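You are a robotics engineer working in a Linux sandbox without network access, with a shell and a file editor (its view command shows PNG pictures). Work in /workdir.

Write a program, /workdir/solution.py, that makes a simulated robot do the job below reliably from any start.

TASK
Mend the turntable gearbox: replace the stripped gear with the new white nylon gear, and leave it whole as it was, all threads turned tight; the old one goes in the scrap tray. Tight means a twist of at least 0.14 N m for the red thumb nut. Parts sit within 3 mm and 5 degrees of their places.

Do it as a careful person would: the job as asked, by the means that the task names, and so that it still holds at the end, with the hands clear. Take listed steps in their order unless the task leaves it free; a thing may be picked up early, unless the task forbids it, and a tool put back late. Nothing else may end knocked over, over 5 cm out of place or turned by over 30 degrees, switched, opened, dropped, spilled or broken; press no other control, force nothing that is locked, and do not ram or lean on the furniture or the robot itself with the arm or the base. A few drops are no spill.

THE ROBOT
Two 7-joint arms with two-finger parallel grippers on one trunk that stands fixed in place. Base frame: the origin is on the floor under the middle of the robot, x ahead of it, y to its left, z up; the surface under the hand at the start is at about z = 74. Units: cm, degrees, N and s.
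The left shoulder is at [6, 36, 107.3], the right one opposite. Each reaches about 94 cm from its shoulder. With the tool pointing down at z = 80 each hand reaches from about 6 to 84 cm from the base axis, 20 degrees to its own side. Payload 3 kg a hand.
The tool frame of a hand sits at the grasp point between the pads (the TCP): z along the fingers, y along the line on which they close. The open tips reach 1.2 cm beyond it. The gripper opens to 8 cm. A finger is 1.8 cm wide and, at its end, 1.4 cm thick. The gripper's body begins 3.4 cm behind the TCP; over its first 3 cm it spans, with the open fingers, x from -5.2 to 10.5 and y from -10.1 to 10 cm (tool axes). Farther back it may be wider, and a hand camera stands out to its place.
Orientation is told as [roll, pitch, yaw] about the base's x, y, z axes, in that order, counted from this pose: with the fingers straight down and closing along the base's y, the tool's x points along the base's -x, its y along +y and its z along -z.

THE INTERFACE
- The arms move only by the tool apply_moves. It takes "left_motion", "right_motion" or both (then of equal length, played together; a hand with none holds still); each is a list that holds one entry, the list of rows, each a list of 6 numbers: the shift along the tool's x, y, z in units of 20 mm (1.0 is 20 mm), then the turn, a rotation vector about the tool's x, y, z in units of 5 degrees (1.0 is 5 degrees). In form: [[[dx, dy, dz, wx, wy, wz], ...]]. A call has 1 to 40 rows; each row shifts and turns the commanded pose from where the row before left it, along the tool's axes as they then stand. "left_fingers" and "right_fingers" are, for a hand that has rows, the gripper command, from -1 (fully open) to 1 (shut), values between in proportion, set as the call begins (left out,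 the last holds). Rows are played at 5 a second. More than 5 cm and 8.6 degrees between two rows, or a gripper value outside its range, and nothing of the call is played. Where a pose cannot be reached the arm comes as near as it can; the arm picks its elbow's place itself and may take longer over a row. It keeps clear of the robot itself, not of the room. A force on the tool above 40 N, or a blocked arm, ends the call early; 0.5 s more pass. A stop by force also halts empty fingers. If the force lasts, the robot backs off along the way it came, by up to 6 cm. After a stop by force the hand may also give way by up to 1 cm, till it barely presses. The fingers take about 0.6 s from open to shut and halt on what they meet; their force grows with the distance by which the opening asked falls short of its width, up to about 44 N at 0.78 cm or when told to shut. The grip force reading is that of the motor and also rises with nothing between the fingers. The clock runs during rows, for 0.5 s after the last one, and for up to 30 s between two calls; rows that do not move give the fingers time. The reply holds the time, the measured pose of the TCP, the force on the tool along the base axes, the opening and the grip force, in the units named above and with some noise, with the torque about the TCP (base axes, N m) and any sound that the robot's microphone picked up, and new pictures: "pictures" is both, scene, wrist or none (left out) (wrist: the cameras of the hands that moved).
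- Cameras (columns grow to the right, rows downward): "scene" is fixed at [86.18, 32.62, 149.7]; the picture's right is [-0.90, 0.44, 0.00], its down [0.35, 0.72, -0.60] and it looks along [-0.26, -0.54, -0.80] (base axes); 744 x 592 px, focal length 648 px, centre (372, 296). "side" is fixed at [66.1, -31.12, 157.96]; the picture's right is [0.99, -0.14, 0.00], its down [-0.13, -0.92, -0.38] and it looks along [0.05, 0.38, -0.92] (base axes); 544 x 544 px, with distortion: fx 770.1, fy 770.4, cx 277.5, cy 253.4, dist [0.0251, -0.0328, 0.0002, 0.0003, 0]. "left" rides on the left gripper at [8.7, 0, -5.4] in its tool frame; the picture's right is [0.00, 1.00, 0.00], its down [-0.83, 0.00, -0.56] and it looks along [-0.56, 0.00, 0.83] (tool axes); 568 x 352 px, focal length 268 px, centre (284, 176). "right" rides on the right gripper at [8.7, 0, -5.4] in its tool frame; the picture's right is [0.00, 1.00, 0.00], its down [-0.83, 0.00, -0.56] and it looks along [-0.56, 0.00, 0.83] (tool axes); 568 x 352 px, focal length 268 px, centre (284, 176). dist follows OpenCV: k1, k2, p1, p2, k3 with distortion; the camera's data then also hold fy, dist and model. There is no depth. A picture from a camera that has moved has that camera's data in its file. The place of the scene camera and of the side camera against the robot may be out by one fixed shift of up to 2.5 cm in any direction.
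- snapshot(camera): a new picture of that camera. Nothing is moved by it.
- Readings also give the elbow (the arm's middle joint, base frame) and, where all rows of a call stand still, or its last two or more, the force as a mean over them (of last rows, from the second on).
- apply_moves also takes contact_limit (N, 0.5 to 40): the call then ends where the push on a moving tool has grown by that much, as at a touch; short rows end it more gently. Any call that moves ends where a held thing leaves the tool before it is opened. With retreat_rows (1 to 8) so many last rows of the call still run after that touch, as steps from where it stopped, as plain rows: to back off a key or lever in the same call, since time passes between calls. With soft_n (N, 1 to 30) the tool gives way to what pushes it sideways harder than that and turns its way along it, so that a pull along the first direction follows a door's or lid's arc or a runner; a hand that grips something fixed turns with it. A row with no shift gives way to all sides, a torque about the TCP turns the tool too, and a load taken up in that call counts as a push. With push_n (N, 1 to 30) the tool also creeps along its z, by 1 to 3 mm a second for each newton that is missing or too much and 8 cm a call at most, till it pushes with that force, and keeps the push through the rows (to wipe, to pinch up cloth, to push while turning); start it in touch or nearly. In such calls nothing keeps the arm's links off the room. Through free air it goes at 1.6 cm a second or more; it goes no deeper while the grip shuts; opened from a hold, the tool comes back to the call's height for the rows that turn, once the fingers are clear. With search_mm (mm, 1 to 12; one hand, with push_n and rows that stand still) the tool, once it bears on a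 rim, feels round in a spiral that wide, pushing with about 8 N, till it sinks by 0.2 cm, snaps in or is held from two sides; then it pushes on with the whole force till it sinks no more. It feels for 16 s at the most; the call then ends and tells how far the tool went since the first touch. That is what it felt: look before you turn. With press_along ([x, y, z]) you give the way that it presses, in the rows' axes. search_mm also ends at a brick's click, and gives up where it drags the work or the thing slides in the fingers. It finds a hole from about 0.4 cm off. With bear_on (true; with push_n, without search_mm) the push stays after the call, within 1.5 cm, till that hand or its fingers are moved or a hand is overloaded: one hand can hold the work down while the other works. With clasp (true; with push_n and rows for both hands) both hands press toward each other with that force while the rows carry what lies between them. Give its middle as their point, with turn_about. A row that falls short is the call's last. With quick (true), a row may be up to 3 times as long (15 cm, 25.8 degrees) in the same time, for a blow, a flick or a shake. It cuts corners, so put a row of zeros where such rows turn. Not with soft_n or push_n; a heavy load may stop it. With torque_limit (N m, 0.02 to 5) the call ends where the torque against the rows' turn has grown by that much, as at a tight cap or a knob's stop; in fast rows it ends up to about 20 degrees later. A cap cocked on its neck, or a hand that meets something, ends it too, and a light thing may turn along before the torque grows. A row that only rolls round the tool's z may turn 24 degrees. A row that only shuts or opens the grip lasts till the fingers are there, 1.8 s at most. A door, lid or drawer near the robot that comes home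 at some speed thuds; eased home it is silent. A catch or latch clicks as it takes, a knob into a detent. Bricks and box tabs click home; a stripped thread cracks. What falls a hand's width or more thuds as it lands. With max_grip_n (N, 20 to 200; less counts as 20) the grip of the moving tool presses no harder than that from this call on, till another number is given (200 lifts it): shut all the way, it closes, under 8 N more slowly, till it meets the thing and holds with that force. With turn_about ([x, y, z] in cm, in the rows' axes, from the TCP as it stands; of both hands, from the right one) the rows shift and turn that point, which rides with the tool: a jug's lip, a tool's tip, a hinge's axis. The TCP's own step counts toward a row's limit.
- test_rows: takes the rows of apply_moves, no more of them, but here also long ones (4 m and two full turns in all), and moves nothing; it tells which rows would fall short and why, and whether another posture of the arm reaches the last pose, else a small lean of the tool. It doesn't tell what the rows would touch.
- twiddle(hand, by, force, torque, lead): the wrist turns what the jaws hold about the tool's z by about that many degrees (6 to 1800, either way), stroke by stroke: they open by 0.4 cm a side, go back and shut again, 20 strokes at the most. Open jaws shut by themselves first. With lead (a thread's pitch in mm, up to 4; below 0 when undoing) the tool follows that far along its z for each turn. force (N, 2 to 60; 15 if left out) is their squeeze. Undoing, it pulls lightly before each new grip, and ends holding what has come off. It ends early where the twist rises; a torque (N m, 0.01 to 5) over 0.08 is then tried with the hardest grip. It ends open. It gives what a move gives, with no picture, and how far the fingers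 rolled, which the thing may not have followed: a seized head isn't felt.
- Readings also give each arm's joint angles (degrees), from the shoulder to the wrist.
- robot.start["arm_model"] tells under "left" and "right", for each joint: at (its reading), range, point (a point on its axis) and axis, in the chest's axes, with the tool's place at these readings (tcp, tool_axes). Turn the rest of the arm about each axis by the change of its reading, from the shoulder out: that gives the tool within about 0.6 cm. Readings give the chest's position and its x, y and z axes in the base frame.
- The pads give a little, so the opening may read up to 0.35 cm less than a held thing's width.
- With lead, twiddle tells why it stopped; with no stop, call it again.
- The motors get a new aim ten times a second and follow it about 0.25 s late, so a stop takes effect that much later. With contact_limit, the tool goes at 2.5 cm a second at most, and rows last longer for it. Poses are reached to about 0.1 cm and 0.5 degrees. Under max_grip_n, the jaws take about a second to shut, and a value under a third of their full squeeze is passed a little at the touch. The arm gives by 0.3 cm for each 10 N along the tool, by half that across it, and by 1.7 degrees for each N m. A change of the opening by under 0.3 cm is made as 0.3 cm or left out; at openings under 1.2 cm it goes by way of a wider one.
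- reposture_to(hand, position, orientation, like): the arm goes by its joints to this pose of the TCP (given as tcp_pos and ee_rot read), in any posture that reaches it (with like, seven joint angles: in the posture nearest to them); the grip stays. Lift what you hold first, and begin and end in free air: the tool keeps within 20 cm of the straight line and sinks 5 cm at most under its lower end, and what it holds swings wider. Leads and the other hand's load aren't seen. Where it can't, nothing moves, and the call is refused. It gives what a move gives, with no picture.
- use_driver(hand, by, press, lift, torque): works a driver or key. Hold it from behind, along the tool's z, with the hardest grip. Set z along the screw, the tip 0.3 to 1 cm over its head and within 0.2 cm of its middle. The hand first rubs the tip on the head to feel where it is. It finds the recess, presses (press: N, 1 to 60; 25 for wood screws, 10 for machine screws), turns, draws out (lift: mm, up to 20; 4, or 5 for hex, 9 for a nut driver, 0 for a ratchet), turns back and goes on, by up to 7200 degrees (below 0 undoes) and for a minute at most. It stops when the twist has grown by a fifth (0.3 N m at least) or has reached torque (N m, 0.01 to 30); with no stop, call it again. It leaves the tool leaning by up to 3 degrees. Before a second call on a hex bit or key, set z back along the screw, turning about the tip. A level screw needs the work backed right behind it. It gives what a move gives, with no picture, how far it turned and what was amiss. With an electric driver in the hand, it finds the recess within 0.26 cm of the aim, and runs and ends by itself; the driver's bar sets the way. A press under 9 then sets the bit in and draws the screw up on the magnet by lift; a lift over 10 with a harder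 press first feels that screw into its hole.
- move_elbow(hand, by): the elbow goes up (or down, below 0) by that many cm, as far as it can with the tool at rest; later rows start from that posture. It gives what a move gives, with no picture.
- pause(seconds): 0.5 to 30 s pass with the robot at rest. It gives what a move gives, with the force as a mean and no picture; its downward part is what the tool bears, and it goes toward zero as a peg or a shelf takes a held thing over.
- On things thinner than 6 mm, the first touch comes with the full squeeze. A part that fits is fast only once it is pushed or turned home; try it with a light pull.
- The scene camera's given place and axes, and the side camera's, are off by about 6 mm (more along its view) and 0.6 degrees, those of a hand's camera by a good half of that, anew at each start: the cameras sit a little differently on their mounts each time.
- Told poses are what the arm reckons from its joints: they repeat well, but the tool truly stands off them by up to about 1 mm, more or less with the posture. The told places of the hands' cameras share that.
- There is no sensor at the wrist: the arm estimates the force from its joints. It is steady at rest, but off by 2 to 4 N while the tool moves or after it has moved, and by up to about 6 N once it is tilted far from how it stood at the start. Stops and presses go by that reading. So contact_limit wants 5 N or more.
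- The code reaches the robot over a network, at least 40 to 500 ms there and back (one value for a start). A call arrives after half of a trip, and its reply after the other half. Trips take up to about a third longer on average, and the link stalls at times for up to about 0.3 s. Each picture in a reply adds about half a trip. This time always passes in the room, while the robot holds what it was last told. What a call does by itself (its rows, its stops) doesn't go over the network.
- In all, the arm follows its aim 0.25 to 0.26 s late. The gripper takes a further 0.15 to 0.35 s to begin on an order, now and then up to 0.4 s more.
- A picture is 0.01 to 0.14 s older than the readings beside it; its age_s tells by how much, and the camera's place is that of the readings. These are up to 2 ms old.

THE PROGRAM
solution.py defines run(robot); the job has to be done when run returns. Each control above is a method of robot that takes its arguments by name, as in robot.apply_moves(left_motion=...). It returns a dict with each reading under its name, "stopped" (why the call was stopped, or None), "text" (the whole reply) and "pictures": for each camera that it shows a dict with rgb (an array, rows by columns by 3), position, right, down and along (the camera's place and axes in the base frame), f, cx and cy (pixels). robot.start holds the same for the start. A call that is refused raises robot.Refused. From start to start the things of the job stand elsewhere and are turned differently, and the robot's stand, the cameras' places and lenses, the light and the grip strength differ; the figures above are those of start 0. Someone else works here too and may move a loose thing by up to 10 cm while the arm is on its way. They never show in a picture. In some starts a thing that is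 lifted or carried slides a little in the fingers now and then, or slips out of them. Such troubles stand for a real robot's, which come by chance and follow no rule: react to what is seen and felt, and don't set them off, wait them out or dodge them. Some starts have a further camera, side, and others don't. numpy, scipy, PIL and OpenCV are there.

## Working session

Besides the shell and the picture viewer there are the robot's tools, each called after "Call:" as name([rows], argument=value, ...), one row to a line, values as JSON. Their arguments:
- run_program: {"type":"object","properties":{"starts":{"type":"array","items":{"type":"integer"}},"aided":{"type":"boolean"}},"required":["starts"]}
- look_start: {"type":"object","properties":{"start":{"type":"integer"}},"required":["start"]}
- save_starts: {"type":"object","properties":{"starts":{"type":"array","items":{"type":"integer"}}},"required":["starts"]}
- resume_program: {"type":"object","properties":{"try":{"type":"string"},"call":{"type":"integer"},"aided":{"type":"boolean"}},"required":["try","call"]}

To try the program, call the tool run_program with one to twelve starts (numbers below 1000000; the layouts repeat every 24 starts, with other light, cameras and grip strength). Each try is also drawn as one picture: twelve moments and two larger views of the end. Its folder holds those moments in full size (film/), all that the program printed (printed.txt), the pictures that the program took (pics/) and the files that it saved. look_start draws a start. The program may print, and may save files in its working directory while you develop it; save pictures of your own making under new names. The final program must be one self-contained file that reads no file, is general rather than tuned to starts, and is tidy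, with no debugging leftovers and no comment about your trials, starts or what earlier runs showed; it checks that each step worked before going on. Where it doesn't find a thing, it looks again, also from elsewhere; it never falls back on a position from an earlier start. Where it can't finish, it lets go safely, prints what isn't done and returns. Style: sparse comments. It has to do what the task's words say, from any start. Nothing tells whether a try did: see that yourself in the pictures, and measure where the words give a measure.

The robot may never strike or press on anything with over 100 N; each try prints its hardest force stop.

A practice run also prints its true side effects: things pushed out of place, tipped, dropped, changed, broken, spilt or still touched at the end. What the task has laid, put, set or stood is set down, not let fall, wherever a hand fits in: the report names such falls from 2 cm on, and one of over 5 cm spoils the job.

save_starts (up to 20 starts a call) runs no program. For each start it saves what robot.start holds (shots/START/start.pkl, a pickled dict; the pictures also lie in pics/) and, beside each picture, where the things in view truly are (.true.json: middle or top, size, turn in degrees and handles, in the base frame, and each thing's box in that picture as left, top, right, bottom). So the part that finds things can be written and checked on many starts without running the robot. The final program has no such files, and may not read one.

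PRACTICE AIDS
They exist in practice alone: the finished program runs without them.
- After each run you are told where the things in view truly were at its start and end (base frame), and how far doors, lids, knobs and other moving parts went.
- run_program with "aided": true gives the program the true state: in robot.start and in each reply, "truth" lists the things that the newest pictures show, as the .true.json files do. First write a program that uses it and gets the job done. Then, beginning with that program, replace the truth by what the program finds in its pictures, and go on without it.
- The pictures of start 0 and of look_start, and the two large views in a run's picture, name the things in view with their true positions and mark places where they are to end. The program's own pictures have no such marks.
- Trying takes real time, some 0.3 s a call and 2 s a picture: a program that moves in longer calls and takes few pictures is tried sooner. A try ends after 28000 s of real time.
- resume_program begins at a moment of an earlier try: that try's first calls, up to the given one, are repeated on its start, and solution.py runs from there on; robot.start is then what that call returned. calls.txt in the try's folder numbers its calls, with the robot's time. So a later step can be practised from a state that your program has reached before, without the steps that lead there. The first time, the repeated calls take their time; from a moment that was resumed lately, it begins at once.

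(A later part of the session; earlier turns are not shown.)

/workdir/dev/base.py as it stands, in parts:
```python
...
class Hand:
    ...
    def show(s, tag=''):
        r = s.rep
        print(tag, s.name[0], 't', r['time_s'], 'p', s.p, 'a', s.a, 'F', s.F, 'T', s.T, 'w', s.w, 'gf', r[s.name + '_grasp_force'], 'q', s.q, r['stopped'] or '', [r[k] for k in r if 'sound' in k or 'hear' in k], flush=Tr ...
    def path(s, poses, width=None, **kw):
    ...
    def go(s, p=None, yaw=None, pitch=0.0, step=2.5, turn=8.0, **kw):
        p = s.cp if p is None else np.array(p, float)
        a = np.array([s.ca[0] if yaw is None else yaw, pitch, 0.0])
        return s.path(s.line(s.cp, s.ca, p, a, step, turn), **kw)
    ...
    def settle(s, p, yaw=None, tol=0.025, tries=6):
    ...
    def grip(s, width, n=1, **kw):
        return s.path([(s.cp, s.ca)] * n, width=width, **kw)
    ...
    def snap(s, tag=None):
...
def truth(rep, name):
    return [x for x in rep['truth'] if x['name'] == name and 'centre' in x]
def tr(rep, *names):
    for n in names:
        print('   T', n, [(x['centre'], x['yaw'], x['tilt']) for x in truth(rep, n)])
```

```bash
cd /workdir; R=$(ls -d runs/* | tail -1); echo $R; sed -E 's/([0-9]\.[0-9]{3})[0-9e-]+/\1/g' $R/printed.txt | cut -c1-210 | head -60
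```

```text
runs/009_start1
   T stripped gear [([66.4, -5.7, 78.4], -15.0, 0)]
   T white nylon gear [([78.6, 9.5, 75.0], 0.0, 0)]
gripped l t 281.2 p [66.39 -5.69 79.57] a [-14.9   0.1   0. ] F [-0.2 -1.   1.4] T [0.04 0.17 0.05] w 1.4 gf 21.7 q [ 27.   54.2  10.2  77.5 -10.9  49.4  25.2]  []
off 6.508 0.08 end 0.043 -0.008 80.55 [-0.1 -1.2  0.7] False
off -6.508 -0.08 end 0.052 -0.079 81.89 [ 0.4 -0.4  1.6] True
off 2.838 0.13 end 0.043 0.032 81.94 [-1.5 -1.9  0.2] True
off -2.838 -0.13 end 0.040 -0.113 81.91 [-0.6  1.1  2. ] True
off 0.100 2.938 end 0.138 -0.014 81.9 [0.  0.  0.5] True
off -0.100 -2.938 end -0.030 -0.039 80.64 [ 3.1 -1.   3.2] False
off 5.147 0.18 end 0.008 0.043 81.96 [-1.9 -2.4  3.7] True
off -5.147 -0.18 end 0.034 -0.166 81.99 [ 0.2 -0.7  2.4] True
off 0.150 9.376 end 0.130 0.014 81.96 [-0.9 -0.5  2.1] True
off -0.150 -9.376 end -0.019 -0.005 80.66 [ 2.9 -2.6  2.3] False
off -3.063 0.25 end 0.032 0.226 82.05 [ 0.1 -0.2  2.9] True
   T stripped gear [([66.5, -5.5, 81.5], -16.0, 1)]
   T gearbox case [([66.6, -3.9, 77.4], -15.0, 0)]
 l t 399.9 p [66.4  -5.73 79.54] a [-14.7   0.    0. ] F [-0.8 -0.3  4.6] T [ 0.01  0.07 -0.05] w 1.4 gf 22.0 q [27.8 54.1  9.1 77.5 -9.8 49.1 24.9]  []
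   T stripped gear [([66.4, -5.8, 78.4], -15.0, 0)]
   T gearbox case [([66.6, -3.9, 77.4], -15.0, 0)]
off 0.0 0.0 0 end -0.007 -0.012 80.28 [-14.9  -0.1  -0.2] [-0.5 -0.4  0.6] [ 0.14 -0.12  0.05] False
   T gearbox cover [([66.1, -5.6, 79.9], -15.0, 1)]
off 6.508 0.08 0 end -0.038 -0.010 80.23 [-14.9   0.    0.1] [-0.2 -0.7 -1.9] [0.09 0.08 0.04] False
   T gearbox cover [([66.1, -5.6, 79.8], -15.0, 1)]
off -6.508 -0.08 0 end 0.001 -0.082 80.22 [-14.9  -0.1   0.1] [-0.8 -0.5  0.1] [ 0.28 -0.17  0.07] False
   T gearbox cover [([66.1, -5.7, 79.8], -15.0, 1)]
off 0.08 1.656 0 end 0.032 -0.043 80.24 [-14.9   0.1  -0.3] [-1.1  2.4  1.2] [-0.01 -0.02  0.05] False
   T gearbox cover [([66.2, -5.7, 79.8], -15.0, 1)]
off -0.08 -1.656 0 end -0.059 -0.047 80.21 [-15.2   0.    0. ] [ 0.9  0.3 -0.2] [0.09 0.03 0.18] False
   T gearbox cover [([66.1, -5.7, 79.8], -15.0, 1)]
off 0.0 0.0 0.6 end 0.045 0.022 81.35 [-14.5  -0.2   0. ] [-0.7  0.3 -0.3] [ 0.14 -0.06 -0.15] True
   T gearbox cover [([66.2, -5.6, 81.0], -14.0, 1)]
off 0.0 0.0 -0.6 end -0.023 -0.027 80.26 [-15.3  -0.1  -0.1] [1.1 0.2 0.4] [0.12 0.07 0.49] False
   T gearbox cover [([66.1, -5.7, 79.9], -15.0, 1)]
off 2.838 0.13 0 end 0.061 0.078 81.39 [-14.9  -0.1   0. ] [ 0.6  0.1 -0.8] [ 0.07  0.11 -0.05] True
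   T gearbox cover [([66.2, -5.6, 81.0], -15.0, 1)]
off -2.838 -0.13 0 end 0.003 -0.050 80.22 [-15.   -0.1  -0.1] [ 0.5 -0.4  1.1] [0.36 0.1  0.03] False
   T gearbox cover [([66.1, -5.7, 79.8], -15.0, 1)]
off 0.13 3.125 0 end 0.089 0.013 81.36 [-15.2   0.1  -0.1] [-0.1  0.2  0.9] [ 0.02 -0.01 -0.04] True
   T gearbox cover [([66.2, -5.6, 81.0], -15.0, 1)]
off -0.13 -3.125 0 end -0.060 -0.005 80.23 [-15.1  -0.1   0.1] [3.1 0.2 0.2] [0.01 0.1  0.01] False
   T gearbox cover [([66.1, -5.6, 79.8], -15.0, 1)]
off 0.0 0.0 1.1 end 0.056 -0.016 81.39 [-14.1  -0.3   0.1] [ 0.3 -0.7  0.3] [ 0.2   0.06 -0.03] True
   T gearbox cover [([66.2, -5.7, 81.0], -14.0, 1)]
off 0.0 0.0 -1.1 end 0.048 -0.028 81.32 [-15.7   0.4   0.2] [ 1.9  0.1 -0.5] [0.1  0.3  0.05] True
   T gearbox cover [([66.2, -5.6, 80.9], -16.0, 1)]
off -5.373 0.2 0 end 0.012 0.262 81.5 [-15.3   0.   -0.1] [ 2.1 -0.6  0. ] [ 0.12  0.3  -0.03] True
   T gearbox cover [([66.2, -5.4, 81.1], -15.0, 1)]
off 0.200 5.876 0 end 0.249 0.035 81.47 [-14.8   0.   -0.1] [-0.2  1.  -0.9] [-0.04 -0.08 -0.09] True
   T gearbox cover [([66.4, -5.7, 81.1], -15.0, 1)]
   T gearbox cover [([66.4, -5.7, 81.6], -15.0, 1)]
   T gearbox case [([66.6, -3.9, 77.4], -15.0, 0)]
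real 263.702
```

```bash
cd /workdir; cat > dev/e8.py <<'E'
def run(robot):
    t0 = time.time()
    L, H = Hand(robot, 'left'), Hand(robot, 'right')
    def T(*n):
        r = robot.snapshot(camera='scene'); tr(r, *n); return r
    yaw = -15
    u = np.array([np.cos(np.radians(yaw)), np.sin(np.radians(yaw)), 0]); v = np.cross([0, 0, 1], u)
    L.z(86); L.go([55, 20, 95], 0)
    cv = np.array([66.09, -5.77, 0])
    H.go(cv + [0, 0, 86], yaw)
    H.settle(cv + [0, 0, 82.1] + 0.2 * v, yaw)
    H.z(80.3, step=0.15, contact_limit=6); H.show('touch')
    rep = H.grip(0, n=3, push_n=8, search_mm=5); H.show('search'); print([l for l in rep['text'].split('\n') if not l.startswith(('left', 'right_', 'chest'))])
    T('gearbox cover', 'gearbox case')
    H.grip(6); H.z(86)
    r = T('gearbox cover', 'gearbox case', 'red thumb nut')
    nuts = sorted([np.array(x['centre']) for x in truth(r, 'red thumb nut')], key=lambda v: v[0])
    H.go([*nuts[0][:2], 84], 0, width=3.6); H.settle([*nuts[0][:2], 75.5]); H.grip(0, max_grip_n=30); H.show(); H.snap('n0')
    H.z(86)
    st = np.array([59.16, -3.92, 0])
    H.go(st + [0, 0, 86], yaw)
    for d in [0 * v, 0.1 * v, -0.1 * v, 0.1 * u, -0.1 * u, 0.2 * v, -0.2 * v, 0.2 * u, -0.2 * u, 0.35 * v]:
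        H.settle(st + d + [0, 0, 82.9], yaw)
        if not d.any(): H.snap('n1')
        H.z(81.5, step=0.1, contact_limit=6); print('off %.2f %.2f end %.2f %.2f' % (d @ u, d @ v, (H.p - st) @ u, (H.p - st) @ v), H.p[2], H.F, H.rep['stopped'] is not None)
        T('red thumb nut')
        H.z(83.0, step=0.4)
    H.settle(st + [0, 0, 82.9], 170); H.snap('n2')
    H.z(81.5, step=0.1, contact_limit=6); H.show('touch'); T('red thumb nut')
    z = H.p[2] - 0.1
    H.z(z); H.show('press')
    for k in range(6):
        H.path([(H.cp - [0, 0, 0.1 * 10 * j / 360], H.ca - [10 * j, 0, 0]) for j in range(1, 5)]); H.show('turn'); T('red thumb nut')
    H.z(H.cp[2] + 0.4, step=0.1); H.show('pull'); T('red thumb nut', 'gearbox case')
    H.z(H.cp[2] - 0.3, step=0.1); H.show('back')
    print('real', time.time() - t0)
E
cat dev/base.py dev/e8.py > solution.py
```

```text
(no output)
```

Call:
resume_program(try="runs/007_start1", call=137, aided=true)

```text
start 1: the program ran to its end; ended at 415 s after 120 calls; force stops 0; side effects: drive nut is still touched; picture: runs/010_start1/film.png
truly, at the start (base frame, cm): gearbox case middle [66.6, -4.0, 77.4], turned -15.0 degrees; brass gear middle [63.2, -5.0, 78.4], turned -15.0 degrees; white nylon gear middle [78.6, 9.5, 75.0], turned 0.0 degrees; black gear middle [69.7, -6.7, 78.4], turned -15.0 degrees; gearbox cover middle [66.1, -5.8, 79.8], turned -15.0 degrees; red thumb nut middle [59.2, -3.9, 80.9], turned -15.0 degrees; red thumb nut middle [73.1, -7.6, 80.9], turned -15.0 degrees; stripped gear middle [66.4, -5.8, 78.4], turned -15.0 degrees; scrap tray top [71.9, -18.5, 74.4], turned -88.0 degrees; blue t-shirt middle [74.5, 28.4, 76.6], its own corners (two of the hem, then the upper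 outer ends) [[65.7, 33.1, 74.2], [77.3, 21.3, 74.2], [79.2, 23.5, 75.6], [72.3, 35.8, 74.1]], the middle of its top edge [85.2, 22.0, 74.8], 20% lying open; scrap tray middle [71.9, -18.5, 75.4], turned -88.0 degrees; orange t-shirt middle [76.5, -36.5, 76.6], its own corners (two of the hem, then the upper outer ends) [[77.9, -26.6, 74.2], [70.8, -41.6, 74.2], [73.5, -42.6, 75.6], [82.7, -31.9, 74.1]], the middle of its top edge [74.1, -48.8, 74.8], 20% lying open
truly, at the end (base frame, cm): gearbox case middle [66.5, -3.7, 77.4], turned -15.0 degrees; brass gear middle [63.1, -4.7, 78.4], turned -15.0 degrees; white nylon gear middle [78.6, 9.5, 75.0], turned 0.0 degrees; black gear middle [69.5, -6.4, 78.4], turned -15.0 degrees; gearbox cover middle [66.0, -5.5, 79.8], turned -15.0 degrees; red thumb nut middle [59.0, -3.6, 81.5], turned -34.0 degrees; red thumb nut middle [63.1, -15.8, 74.8], turned 24.0 degrees; stripped gear middle [66.3, -5.5, 78.4], turned -15.0 degrees; scrap tray top [71.9, -18.5, 74.4], turned -88.0 degrees; scrap tray middle [71.9, -18.5, 75.4], turned -88.0 degrees; blue t-shirt middle [74.5, 28.4, 76.6], its own corners (two of the hem, then the upper outer ends) [[65.7, 33.1, 74.2], [77.3, 21.3, 74.2], [79.2, 23.5, 75.6], [72.3, 35.8, 74.1]], the middle of its top edge [85.2, 22.0, 74.8], 20% lying open; rack jaw middle [88.5, 7.5, 76.5], turned 165.0 degrees; orange t-shirt middle [76.5, -36.5, 76.6], its own corners (two of the hem, then the upper outer ends) [[77.9, -26.6, 74.2], [70.8, -41.6, 74.2], [73.5, -42.6, 75.6], [82.7, -31.9, 74.1]], the middle of its top edge [74.1, -48.8, 74.8], 20% lying open; folded teal t-shirt middle [73.4, 53.1, 77.1], turned -89.0 degrees; folded teal t-shirt middle [73.7, 52.3, 75.0], turned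 -91.0 degrees
.1] F [ 2.4  1.4 -0.3] T [-0.01  0.22  0.06] w 2.07 gf 27.4 q [ -10.3   44.4   44.1  108.5  -43.1   45.2 -112.2] stopped in row 8 (right hand): the force on the tool changed by as much as was asked; the commanded pose now lies on the row's line, as far along as the tool got []
   T red thumb nut [([59.4, -3.9, 81.6], -154.0, 0), ([63.1, -15.8, 74.8], 24.0, 0)]
press r t 403.0 p [59.16 -3.92 82.26] a [169.9  -0.1  -0.1] F [2.  1.1 2.1] T [-0.02  0.2   0.06] w 2.07 gf 27.7 q [ -10.3   44.4   44.   108.5  -43.1   45.2 -112.2]  []
turn r t 404.4 p [59.17 -3.86 82.28] a [129.8   0.1   0.1] F [-0.4  0.7  3.3] T [-0.05 -0.1   0.03] w 2.07 gf 27.1 q [ -4.3  40.9  37.3 109.1 -36.1  42.5 -75.9]  []
   T red thumb nut [([59.3, -3.9, 81.6], 166.0, 0), ([63.1, -15.8, 74.8], 24.0, 0)]
turn r t 406.0 p [59.16 -3.85 82.28] a [89.9  0.3  0. ] F [ 0.5 -0.2  1.7] T [ 0.2   0.14 -0.12] w 2.07 gf 27.6 q [  2.4  37.9  29.9 109.7 -28.9  40.1 -40.2]  []
   T red thumb nut [([59.2, -3.9, 81.6], 126.0, 0), ([63.1, -15.8, 74.8], 24.0, 0)]
turn r t 407.5 p [59.13 -3.91 82.2 ] a [50.1  0.   0.2] F [ 3.4 -0.5 -0.3] T [ 0.34  0.37 -0.04] w 2.07 gf 27.6 q [  9.   35.8  22.7 110.5 -21.2  37.9  -5.3]  []
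   T red thumb nut [([59.0, -4.0, 81.5], 85.0, 0), ([63.1, -15.8, 74.8], 24.0, 0)]
turn r t 409.2 p [59.2  -4.06 82.18] a [ 9.7  0.  -0.3] F [-0.2 -4.1  0.1] T [0.24 0.08 0.03] w 2.07 gf 27.8 q [ 16.8  34.2  14.5 110.8 -14.1  36.7  30.6]  []
   T red thumb nut [([59.0, -4.0, 81.5], 45.0, 0), ([63.1, -15.8, 74.8], 24.0, 0)]
turn r t 410.8 p [59.19 -4.19 82.18] a [-30.5  -0.3  -0.3] F [ 0.6 -4.2  2.3] T [-0.02  0.24 -0.03] w 2.07 gf 27.6 q [ 23.3  33.4   7.8 111.2  -8.   36.1  66.8]  []
   T red thumb nut [([59.0, -3.9, 81.5], 5.0, 0), ([63.1, -15.8, 74.8], 24.0, 0)]
turn r t 412.3 p [59.1  -4.12 82.16] a [-70.1  -0.4  -0.2] F [-2.2 -4.   1. ] T [ 0.13 -0.1  -0.08] w 2.07 gf 27.7 q [ 31.   33.    0.  111.3  -0.7  35.9 101.7]  []
   T red thumb nut [([59.0, -3.8, 81.5], -35.0, 0), ([63.1, -15.8, 74.8], 24.0, 0)]
pull r t 413.9 p [59.13 -3.93 82.25] a [-69.9  -0.3  -0.3] F [ 1.1 -0.6 -9.5] T [ 0.17  0.18 -0.03] w 2.07 gf 27.8 q [ 31.   33.1   0.2 110.9  -0.5  36.3 101.5]  []
   T red thumb nut [([59.1, -3.6, 81.5], -34.0, 0), ([63.1, -15.8, 74.8], 24.0, 0)]
   T gearbox case [([66.5, -3.7, 77.4], -15.0, 0)]
back r t 415.2 p [59.1  -3.88 82.17] a [-69.8  -0.4   0. ] F [-0.3  0.  -6.3] T [ 0.01  0.2  -0.03] w 2.07 gf 27.8 q [ 31.1  33.1   0.1 111.1  -0.7  35.8 101.6]  []
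real 144.95550084114075
```

```bash
cd /workdir; R=$(ls -d runs/* | tail -1); echo $R;  cut -c1-410 $R/printed.txt | head -32; tail -1 $R/calls.txt
```

```text
runs/010_start1
touch r t 281.7 p [66.18 -5.59 81.45] a [-15.1  -0.1  -0.2] F [ 1.3  0.2 -2. ] T [0.17 0.14 0.05] w 4.37 gf 27.6 q [ 15.8  42.2  12.3  97.  -12.6  42.2  49.5] stopped in row 8 (right hand): the force on the tool changed by as much as was asked; the commanded pose now lies on the row's line, as far along as the tool got []
search r t 285.5 p [66.11 -5.79 80.21] a [-14.7  -0.3  -0.2] F [-1.4 -1.1  0.8] T [ 0.17 -0.2  -0.03] w 4.37 gf 28.2 q [ 16.1  43.4  11.8  97.1 -13.   40.8  49.3] stopped in row 3 (right hand): it sank and bears again, or is held from two sides; the commanded pose is now the measured one []
['time_s: 285.5', "right joints allow a turn about the tool's z of: [100.0, -280.0]", 'the right tool went since the first touch: [-0.06, -0.17, -1.25]', 'stopped in row 3 (right hand): it sank and bears again, or is held from two sides; the commanded pose is now the measured one']
   T gearbox cover [([66.2, -5.7, 79.8], -14.0, 1)]
   T gearbox case [([66.6, -3.9, 77.4], -15.0, 0)]
   T gearbox cover [([66.2, -5.7, 79.8], -14.0, 0)]
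   T gearbox case [([66.6, -3.9, 77.4], -15.0, 0)]
   T red thumb nut [([58.0, -16.0, 74.8], 28.0, 0), ([63.1, -15.8, 74.8], 24.0, 0)]
 r t 301.1 p [ 58.01 -16.06  75.52] a [ 0.2 -0.2  0.2] F [-1.  -5.6  8.8] T [ 1.14 -0.06  0.33] w 2.07 gf 27.9 q [  8.4  35.3  10.9 122.9 -16.2  22.8  32.1]  []
off 0.00 0.00 end -0.00 -0.07 82.21 [ 1.7  0.  -0.6] True
   T red thumb nut [([59.1, -3.9, 81.5], 15.0, 0), ([63.1, -15.8, 74.8], 24.0, 0)]
off -0.00 0.10 end -0.00 0.08 82.28 [-0.4  1.2  0.6] True
   T red thumb nut [([59.2, -3.7, 81.6], 16.0, 0), ([63.1, -15.8, 74.8], 24.0, 0)]
off 0.00 -0.10 end -0.04 -0.16 82.2 [ 1.7  0.1 -2.6] True
   T red thumb nut [([59.1, -4.0, 81.5], 16.0, 0), ([63.1, -15.8, 74.8], 24.0, 0)]
off 0.10 0.00 end 0.05 -0.05 82.19 [0.8 1.4 0.6] True
   T red thumb nut [([59.1, -3.8, 81.5], 20.0, 0), ([63.1, -15.8, 74.8], 24.0, 0)]
off -0.10 -0.00 end -0.08 -0.05 82.23 [-0.2  0.  -1.4] True
   T red thumb nut [([59.0, -3.8, 81.5], 21.0, 0), ([63.1, -15.8, 74.8], 24.0, 0)]
off -0.00 0.20 end -0.04 0.19 82.28 [-1.3 -0.1 -1. ] True
   T red thumb nut [([59.1, -3.6, 81.6], 21.0, 0), ([63.1, -15.8, 74.8], 24.0, 0)]
off 0.00 -0.20 end -0.00 -0.19 82.2 [-0.5  0.1 -0.6] True
   T red thumb nut [([58.9, -4.0, 81.5], 21.0, 0), ([63.1, -15.8, 74.8], 24.0, 0)]
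off 0.20 0.00 end 0.20 -0.02 82.29 [-0.8  0.4  1.6] True
   T red thumb nut [([59.2, -3.8, 81.6], 21.0, 0), ([63.1, -15.8, 74.8], 24.0, 0)]
off -0.20 -0.00 end -0.19 0.00 82.28 [0.4 1.2 1.6] True
   T red thumb nut [([58.8, -3.7, 81.6], 21.0, 0), ([63.1, -15.8, 74.8], 24.0, 0)]
off 0.00 0.35 end 0.01 0.35 82.3 [ 0.1  0.7 -1.2] True
   T red thumb nut [([59.1, -3.4, 81.6], 21.0, 1), ([63.1, -15.8, 74.8], 24.0, 0)]
touch r t 402.0 p [59.15 -3.93 82.26] a [169.9  -0.1  -0.1] F [ 2.4  1.4 -0.3] T [-0.01  0.22  0.06] w 2.07 gf 27.4 q [ -10.3   44.4   44.1  108.5  -43.1   45.2 -112.2] stopped in row 8 (right hand): the force on the tool changed by as much as was asked; the commanded pose now lies on the row's line, as far along as the tool got []
   T red thumb nut [([59.4, -3.9, 81.6], -154.0, 0), ([63.1, -15.8, 74.8], 24.0, 0)]
press r t 403.0 p [59.16 -3.92 82.26] a [169.9  -0.1  -0.1] F [2.  1.1 2.1] T [-0.02  0.2   0.06] w 2.07 gf 27.7 q [ -10.3   44.4   44.   108.5  -43.1   45.2 -112.2]  []
257 415.2 s apply_moves
```

```bash
cd /workdir; cat > dev/e9.py <<'E'
def run(robot):
    t0 = time.time()
    L, H = Hand(robot, 'left'), Hand(robot, 'right')
    known = {}
    def T(rep):
        for x in rep['truth']:
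            if 'centre' in x and x['name'] != 'red thumb nut':
                if x['name'] in known and not (x['name'] == 'white nylon gear' and L.w < 2) and np.linalg.norm(np.subtract(x['centre'], known[x['name']]['centre'])) > 0.5 and 'teal' not in x['name']:
                    print('MOVED', x['name'], known[x['name']]['centre'], known[x['name']]['yaw'], x['centre'], x['yaw'], x['tilt'], L.rep['time_s'], H.rep['time_s'])
                known[x['name']] = x
    T(robot.start)
    c = np.array(known['gearbox cover']['centre']); yaw = known['gearbox cover']['yaw']
    def near(h, p, lim=76):
        sh = np.array([6, 36 * h.side]); d = p[:2] - sh; n = np.linalg.norm(d)
        return sh + d * min(1, lim / n)
    for h in (H, L):
        p = near(h, c)
        h.go([p[0] - 8, p[1], 100], 0); h.snap(h.name[0] + 'o'); T(h.truth)
        for k, y in enumerate([-50, 10, 70, 130, 190]):
            h.go([*p, 86], -h.side * y); h.snap(h.name[0] + 'v%d' % k); T(h.truth)
        h.go([*p, 90], 0)
        h.go([52, 30 * h.side, 100], 0)
    for k in range(3):
        g = np.array(known['white nylon gear']['centre'])
        if np.hypot(g[0] - 6, g[1] - 36) > 79.95: print('far'); break
        L.go([*g[:2], 84], 0, width=3); L.snap('g%d' % k); T(L.truth)
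        g = np.array(known['white nylon gear']['centre'])
        L.go([*g[:2], 80], 0); L.z(76.15, contact_limit=8); L.show('at')
        L.grip(0, max_grip_n=30)
        for j, p in enumerate([[*g[:2], 79], [*g[:2], 84], [g[0] - 8, g[1], 84], [g[0] - 8, g[1] - 5, 85], [*g[:2], 84], [*g[:2], 78]]):
            L.go(p); L.snap('c%d%d' % (k, j)); T(L.truth)
            x = known['white nylon gear']
            print('   held', np.array(x['centre']) - L.p, x['yaw'], x['tilt'], L.w, L.rep['stopped'] or '', [l for l in L.rep['text'].split('\n') if not l.startswith(('left', 'right', 'chest', 'time'))])
            if L.w < 1: break
        else:
            L.z(75.5, step=0.15, contact_limit=6)
        L.grip(3); L.z(84); L.snap('e%d' % k); T(L.truth)
    print('real', time.time() - t0)
E
cat dev/base.py dev/e9.py > solution.py
```

```text
(no output)
```

Call:
run_program(starts=[0,1,2,3,4,5,6,7,8,9,10,11], aided=true)

```text
start 0: the program ran to its end; ended at 111 s after 91 calls; force stops 0; side effects: none; picture: runs/011_start0/film.png
truly, at the start (base frame, cm): gearbox case middle [79.3, -4.3, 77.4], turned 3.0 degrees; brass gear middle [76.4, -6.3, 78.4], turned 3.0 degrees; white nylon gear middle [76.8, 10.8, 75.0], turned -8.0 degrees; black gear middle [83.1, -5.9, 78.4], turned 3.0 degrees; gearbox cover middle [79.4, -6.1, 79.8], turned 3.0 degrees; red thumb nut middle [72.2, -6.5, 80.9], turned 3.0 degrees; red thumb nut middle [86.6, -5.8, 80.9], turned 3.0 degrees; stripped gear middle [79.7, -6.1, 78.4], turned 3.0 degrees; scrap tray top [79.2, -19.2, 74.4], turned -90.0 degrees; blue t-shirt middle [74.5, 28.4, 76.6], its own corners (two of the hem, then the upper outer ends) [[65.7, 33.1, 74.2], [77.3, 21.3, 74.2], [79.2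, 23.5, 75.6], [72.3, 35.8, 74.1]], the middle of its top edge [85.2, 22.0, 74.8], 20% lying open; rack jaw middle [88.5, 7.5, 76.5], turned 165.0 degrees; orange t-shirt middle [76.5, -36.5, 76.6], its own corners (two of the hem, then the upper outer ends) [[77.9, -26.6, 74.2], [70.8, -41.6, 74.2], [73.5, -42.6, 75.6], [82.7, -31.9, 74.1]], the middle of its top edge [74.1, -48.8, 74.8], 20% lying open; scrap tray middle [79.2, -19.2, 75.4], turned -90.0 degrees
truly, at the end (base frame, cm): gearbox case middle [79.3, -4.3, 77.4], turned 3.0 degrees; brass gear middle [76.4, -6.3, 78.4], turned 3.0 degrees; white nylon gear middle [76.9, 11.1, 75.0], turned -8.0 degrees; black gear middle [83.1, -5.9, 78.4], turned 3.0 degrees; gearbox cover middle [79.4, -6.1, 79.8], turned 3.0 degrees; red thumb nut middle [72.2, -6.5, 80.9], turned 3.0 degrees; red thumb nut middle [86.6, -5.8, 80.9], turned 3.0 degrees; stripped gear middle [79.7, -6.1, 78.4], turned 3.0 degrees; scrap tray top [79.2, -19.2, 74.4], turned -90.0 degrees; rack jaw middle [88.5, 7.5, 76.5], turned 165.0 degrees; blue t-shirt middle [74.5, 28.4, 76.6], its own corners (two of the hem, then the upper outer ends) [[65.7, 33.1, 74.2], [77.3, 21.3, 74.2], [79.2, 23.5, 75.6], [72.3, 35.8, 74.1]], the middle of its top edge [85.2, 22.0, 74.8], 20% lying open; scrap tray middle [79.2, -19.2, 75.4], turned -90.0 degrees; orange t-shirt middle [76.5, -36.5, 76.6], its own corners (two of the hem, then the upper outer ends) [[77.9, -26.6, 74.2], [70.8, -41.6, 74.2], [73.5, -42.6, 75.6], [82.7, -31.9, 74.1]], the middle of its top edge [74.1, -48.8, 74.8], 20% lying open; folded teal t-shirt middle [73.7, 52.3, 75.0], turned -91.0 degrees; folded teal t-shirt middle [73.4, 53.1, 77.1], turned -89.0 degrees
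at l t 53.6 p [76.71 10.85 76.17] a [-0.1 -0.2  0.1] F [ 1.1 -0.1 -0.1] T [-0.1   0.1  -0.06] w 3.0 gf 0.2 q [17.2 60.9  3.4 69.6 -4.1 49.5 21.4]  []
   held [ 0.13  0.05 -1.12] -8.0 0 1.42  []
   held [ 0.12  0.06 -1.07] -8.0 0 1.42  []
   held [ 0.15  0.03 -1.19] -8.0 0 1.42  []
   held [ 0.14  0.01 -1.12] -8.0 0 1.42  []
   held [ 0.14  0.12 -1.18] -8.0 0 1.42  []
   held [ 0.17  0.05 -1.23] -8.0 0 1.42  []
MOVED white nylon gear [76.9, 10.9, 76.8] -8.0 [76.9, 10.9, 75.0] -8.0 0 69.7 23.2
at l t 74.0 p [76.84 10.92 76.15] a [-0.1  0.3 -0.2] F [ 0.5 -0.1 -0.5] T [-0.15  0.05 -0.04] w 3.02 gf 0.2 q [17.2 61.5  3.3 68.5 -3.4 50.4 20.8]  []
   held [ 0.04  0.11 -1.14] -8.0 1 1.42  []
   held [ 0.07  0.01 -1.14] -8.0 1 1.42  []
   held [ 0.04  0.02 -1.22] -8.0 1 1.42  []
   held [ 0.07  0.01 -1.15] -8.0 1 1.42  []
   held [ 0.1   0.12 -1.14] -8.0 1 1.42  []
   held [ 0.05  0.09 -1.14] -8.0 1 1.42  []
MOVED white nylon gear [76.9, 11.0, 76.8] -8.0 [76.9, 11.0, 75.0] -8.0 0 90.4 23.2
at l t 94.7 p [76.8  11.04 76.08] a [-0.1 -0.1  0.2] F [-0.3 -0.4  1.5] T [-0.07 -0.08 -0.02] w 3.02 gf 0.1 q [17.6 61.2  2.7 69.1 -3.4 49.8 21. ]  []
   held [ 0.11  0.05 -1.09] -8.0 0 1.42  []
   held [ 0.13  0.04 -1.11] -8.0 0 1.42  []
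   held [ 0.11  0.07 -1.11] -8.0 0 1.42  []
   held [ 0.13 -0.06 -1.12] -8.0 0 1.42  []
   held [ 0.17  0.03 -1.09] -8.0 0 1.42  []
   held [ 0.07  0.09 -1.06] -8.0 0 1.42  []
MOVED white nylon gear [76.9, 11.1, 76.9] -8.0 [76.9, 11.1, 75.0] -8.0 0 111.1 23.2
real 104.86761474609375

start 1: the program ran to its end; ended at 111 s after 91 calls; force stops 0; side effects: none; picture: runs/011_start1/film.png
truly, at the start (base frame, cm): gearbox case middle [66.6, -4.0, 77.4], turned -15.0 degrees; brass gear middle [63.2, -5.0, 78.4], turned -15.0 degrees; white nylon gear middle [78.6, 9.5, 75.0], turned 0.0 degrees; black gear middle [69.7, -6.7, 78.4], turned -15.0 degrees; gearbox cover middle [66.1, -5.8, 79.8], turned -15.0 degrees; red thumb nut middle [59.2, -3.9, 80.9], turned -15.0 degrees; red thumb nut middle [73.1, -7.6, 80.9], turned -15.0 degrees; stripped gear middle [66.4, -5.8, 78.4], turned -15.0 degrees; scrap tray top [71.9, -18.5, 74.4], turned -88.0 degrees; blue t-shirt middle [74.5, 28.4, 76.6], its own corners (two of the hem, then the upper outer ends) [[65.7, 33.1, 74.2], [77.3, 21.3, 74.2], [79.2, 23.5, 75.6], [72.3, 35.8, 74.1]], the middle of its top edge [85.2, 22.0, 74.8], 20% lying open; scrap tray middle [71.9, -18.5, 75.4], turned -88.0 degrees; orange t-shirt middle [76.5, -36.5, 76.6], its own corners (two of the hem, then the upper outer ends) [[77.9, -26.6, 74.2], [70.8, -41.6, 74.2], [73.5, -42.6, 75.6], [82.7, -31.9, 74.1]], the middle of its top edge [74.1, -48.8, 74.8], 20% lying open
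truly, at the end (base frame, cm): gearbox case middle [66.6, -4.0, 77.4], turned -15.0 degrees; brass gear middle [63.2, -5.0, 78.4], turned -15.0 degrees; white nylon gear middle [78.6, 9.5, 75.0], turned 0.0 degrees; black gear middle [69.7, -6.7, 78.4], turned -15.0 degrees; gearbox cover middle [66.1, -5.8, 79.8], turned -15.0 degrees; red thumb nut middle [59.2, -3.9, 80.9], turned -15.0 degrees; red thumb nut middle [73.1, -7.6, 80.9], turned -15.0 degrees; stripped gear middle [66.4, -5.8, 78.4], turned -15.0 degrees; scrap tray top [71.9, -18.5, 74.4], turned -88.0 degrees; rack jaw middle [88.5, 7.5, 76.5], turned 165.0 degrees; blue t-shirt middle [74.5, 28.4, 76.6], its own corners (two of the hem, then the upper outer ends) [[65.7, 33.1, 74.2], [77.3, 21.3, 74.2], [79.2, 23.5, 75.6], [72.3, 35.8, 74.1]], the middle of its top edge [85.2, 22.0, 74.8], 20% lying open; scrap tray middle [71.9, -18.5, 75.4], turned -88.0 degrees; orange t-shirt middle [76.5, -36.5, 76.6], its own corners (two of the hem, then the upper outer ends) [[77.9, -26.6, 74.2], [70.8, -41.6, 74.2], [73.5, -42.6, 75.6], [82.7, -31.9, 74.1]], the middle of its top edge [74.1, -48.8, 74.8], 20% lying open; folded teal t-shirt middle [73.7, 52.3, 75.0], turned -91.0 degrees; folded teal t-shirt middle [73.4, 53.1, 77.1], turned -89.0 degrees
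at l t 53.9 p [78.54  9.55 76.07] a [ 0.3 -0.1  0. ] F [ 0.3 -0.6  1.9] T [-0.09  0.22 -0.05] w 3.0 gf 0.1 q [15.2 67.   8.1 58.6 -9.2 54.9 24. ]  []
   held [ 0.07 -0.03 -1.08] 0.0 0 1.4  []
   held [ 0.09  0.01 -1.11] 0.0 0 1.4  []
   held [ 0.01  0.05 -1.16] 0.0 0 1.4  []
   held [ 0.09 -0.11 -1.13] 0.0 0 1.4  []
   held [ 0.07  0.   -1.12] 0.0 0 1.4  []
   held [ 0.09  0.04 -1.12] 0.0 0 1.4  []
MOVED white nylon gear [78.7, 9.5, 76.8] 0.0 [78.6, 9.5, 75.0] 0.0 0 70.1 22.8
at l t 74.4 p [78.54  9.52 76.13] a [-0.2  0.1  0. ] F [ 0.2 -0.3  2. ] T [-0.01  0.18 -0.02] w 3.0 gf 0.0 q [15.1 67.1  8.4 58.3 -9.4 55.3 23.6]  []
   held [ 0.12 -0.03 -1.01] 0.0 0 1.36  []
   held [ 0.12 -0.01 -1.05] 0.0 0 1.36  []
   held [ 0.06 -0.05 -1.12] 0.0 0 1.36  []
   held [ 0.09 -0.01 -1.07] 0.0 0 1.36  []
   held [ 0.12 -0.02 -1.2 ] 0.0 0 1.36  []
   held [ 0.07  0.   -1.11] 0.0 0 1.36  []
MOVED white nylon gear [78.6, 9.5, 76.9] 0.0 [78.5, 9.5, 75.0] 0.0 0 90.7 22.8
at l t 95.0 p [78.39  9.52 76.17] a [-0.2  0.1  0. ] F [-0.3 -1.2  1.5] T [-0.05  0.05  0.16] w 2.96 gf 0.1 q [15.8 66.6  7.2 59.  -8.1 54.9 23.1]  []
   held [ 0.16 -0.03 -1.1 ] 0.0 0 1.4  []
   held [ 0.12 -0.03 -1.12] 0.0 0 1.4  []
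   held [ 0.17 -0.01 -1.17] 0.0 0 1.4  []
   held [ 0.21 -0.05 -1.18] 0.0 0 1.4  []
   held [ 0.13 -0.04 -1.13] 0.0 0 1.4  []
   held [ 0.1   0.01 -1.14] 0.0 0 1.4  []
MOVED white nylon gear [78.5, 9.5, 76.9] 0.0 [78.6, 9.5, 75.0] 0.0 0 111.2 22.8
real 96.3964033126831

start 2: the program ran to its end; ended at 146 s after 91 calls; force stops 0; side effects: none; picture: runs/011_start2/film.png
truly, at the start (base frame, cm): gearbox case middle [66.8, -0.7, 77.4], turned -14.0 degrees; brass gear middle [63.4, -1.7, 78.4], turned -14.0 degrees; white nylon gear middle [75.5, 11.2, 75.0], turned 19.0 degrees; black gear middle [70.0, -3.3, 78.4], turned -14.0 degrees; gearbox cover middle [66.4, -2.5, 79.8], turned -14.0 degrees; red thumb nut middle [59.4, -0.8, 80.9], turned -14.0 degrees; red thumb nut middle [73.4, -4.1, 80.9], turned -14.0 degrees; stripped gear middle [66.7, -2.5, 78.4], turned -14.0 degrees; scrap tray top [70.7, -14.8, 74.4], turned 15.0 degrees; orange t-shirt middle [76.5, -36.5, 76.6], its own corners (two of the hem, then the upper outer ends) [[77.9, -26.6, 74.2], [70.8, -41.6, 74.2], [73.5, -42.6, 75.6], [82.7, -31.9, 74.1]], the middle of its top edge [74.1, -48.8, 74.8], 20% lying open; scrap tray middle [70.7, -14.8, 75.4], turned 15.0 degrees; blue t-shirt middle [74.5, 28.4, 76.6], its own corners (two of the hem, then the upper outer ends) [[65.7, 33.1, 74.2], [77.3, 21.3, 74.2], [79.2, 23.5, 75.6], [72.3, 35.8, 74.1]], the middle of its top edge [85.2, 22.0, 74.8], 20% lying open; rack jaw middle [88.5, 7.5, 76.5], turned 165.0 degrees
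truly, at the end (base frame, cm): gearbox case middle [66.8, -0.7, 77.4], turned -14.0 degrees; brass gear middle [63.4, -1.7, 78.4], turned -14.0 degrees; white nylon gear middle [75.7, 11.0, 75.0], turned 20.0 degrees; black gear middle [70.0, -3.3, 78.4], turned -14.0 degrees; gearbox cover middle [66.4, -2.5, 79.8], turned -14.0 degrees; red thumb nut middle [59.4, -0.8, 80.9], turned -14.0 degrees; red thumb nut middle [73.4, -4.1, 80.9], turned -14.0 degrees; stripped gear middle [66.7, -2.5, 78.4], turned -14.0 degrees; scrap tray top [70.7, -14.8, 74.4], turned 15.0 degrees; rack jaw middle [88.5, 7.5, 76.5], turned 165.0 degrees; blue t-shirt middle [74.5, 28.4, 76.6], its own corners (two of the hem, then the upper outer ends) [[65.7, 33.1, 74.2], [77.3, 21.3, 74.2], [79.2, 23.5, 75.6], [72.3, 35.8, 74.1]], the middle of its top edge [85.2, 22.0, 74.8], 20% lying open; scrap tray middle [70.7, -14.8, 75.4], turned 15.0 degrees; orange t-shirt middle [76.5, -36.5, 76.6], its own corners (two of the hem, then the upper outer ends) [[77.9, -26.6, 74.2], [70.8, -41.6, 74.2], [73.5, -42.6, 75.6], [82.7, -31.9, 74.1]], the middle of its top edge [74.1, -48.8, 74.8], 20% lying open; folded teal t-shirt middle [73.7, 52.3, 75.0], turned -91.0 degrees; folded teal t-shirt middle [73.4, 53.1, 77.1], turned -89.0 degrees
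at l t 65.7 p [75.48 11.31 76.33] a [0. 0. 0.] F [ 1.1  1.4 -0.3] T [-0.09 -0.02  0.03] w 2.95 gf 0.1 q [15.1 58.2  6.  74.8 -7.  47.4 23. ]  []
   held [ 0.13 -0.06 -1.24] 19.0 1 1.44  []
   held [ 0.12 -0.04 -1.29] 20.0 1 1.44  []
   held [ 0.19 -0.07 -1.32] 20.0 1 1.44  []
   held [ 0.13 -0.06 -1.18] 19.0 1 1.44  []
   held [ 0.13 -0.04 -1.46] 20.0 1 1.44  []
   held [ 0.12 -0.02 -1.31] 19.0 1 1.44  []
MOVED white nylon gear [75.6, 11.2, 76.9] 19.0 [75.6, 11.2, 75.0] 19.0 0 88.5 29.0
at l t 94.6 p [75.51 11.19 76.2 ] a [ 0.  -0.1 -0.1] F [-0.9  1.  -1.3] T [-0.12 -0.14  0.11] w 3.04 gf 0.1 q [15.7 58.3  5.3 74.6 -6.1 47.2 22.6]  []
   held [ 0.24 -0.08 -1.17] 19.0 0 1.44  []
   held [ 0.19 -0.09 -1.12] 19.0 0 1.44  []
   held [ 0.24 -0.12 -1.12] 19.0 0 1.44  []
   held [ 0.22 -0.08 -1.14] 19.0 0 1.44  []
   held [ 0.22 -0.04 -1.25] 19.0 0 1.44  []
   held [ 0.22 -0.05 -1.27] 19.0 0 1.44  []
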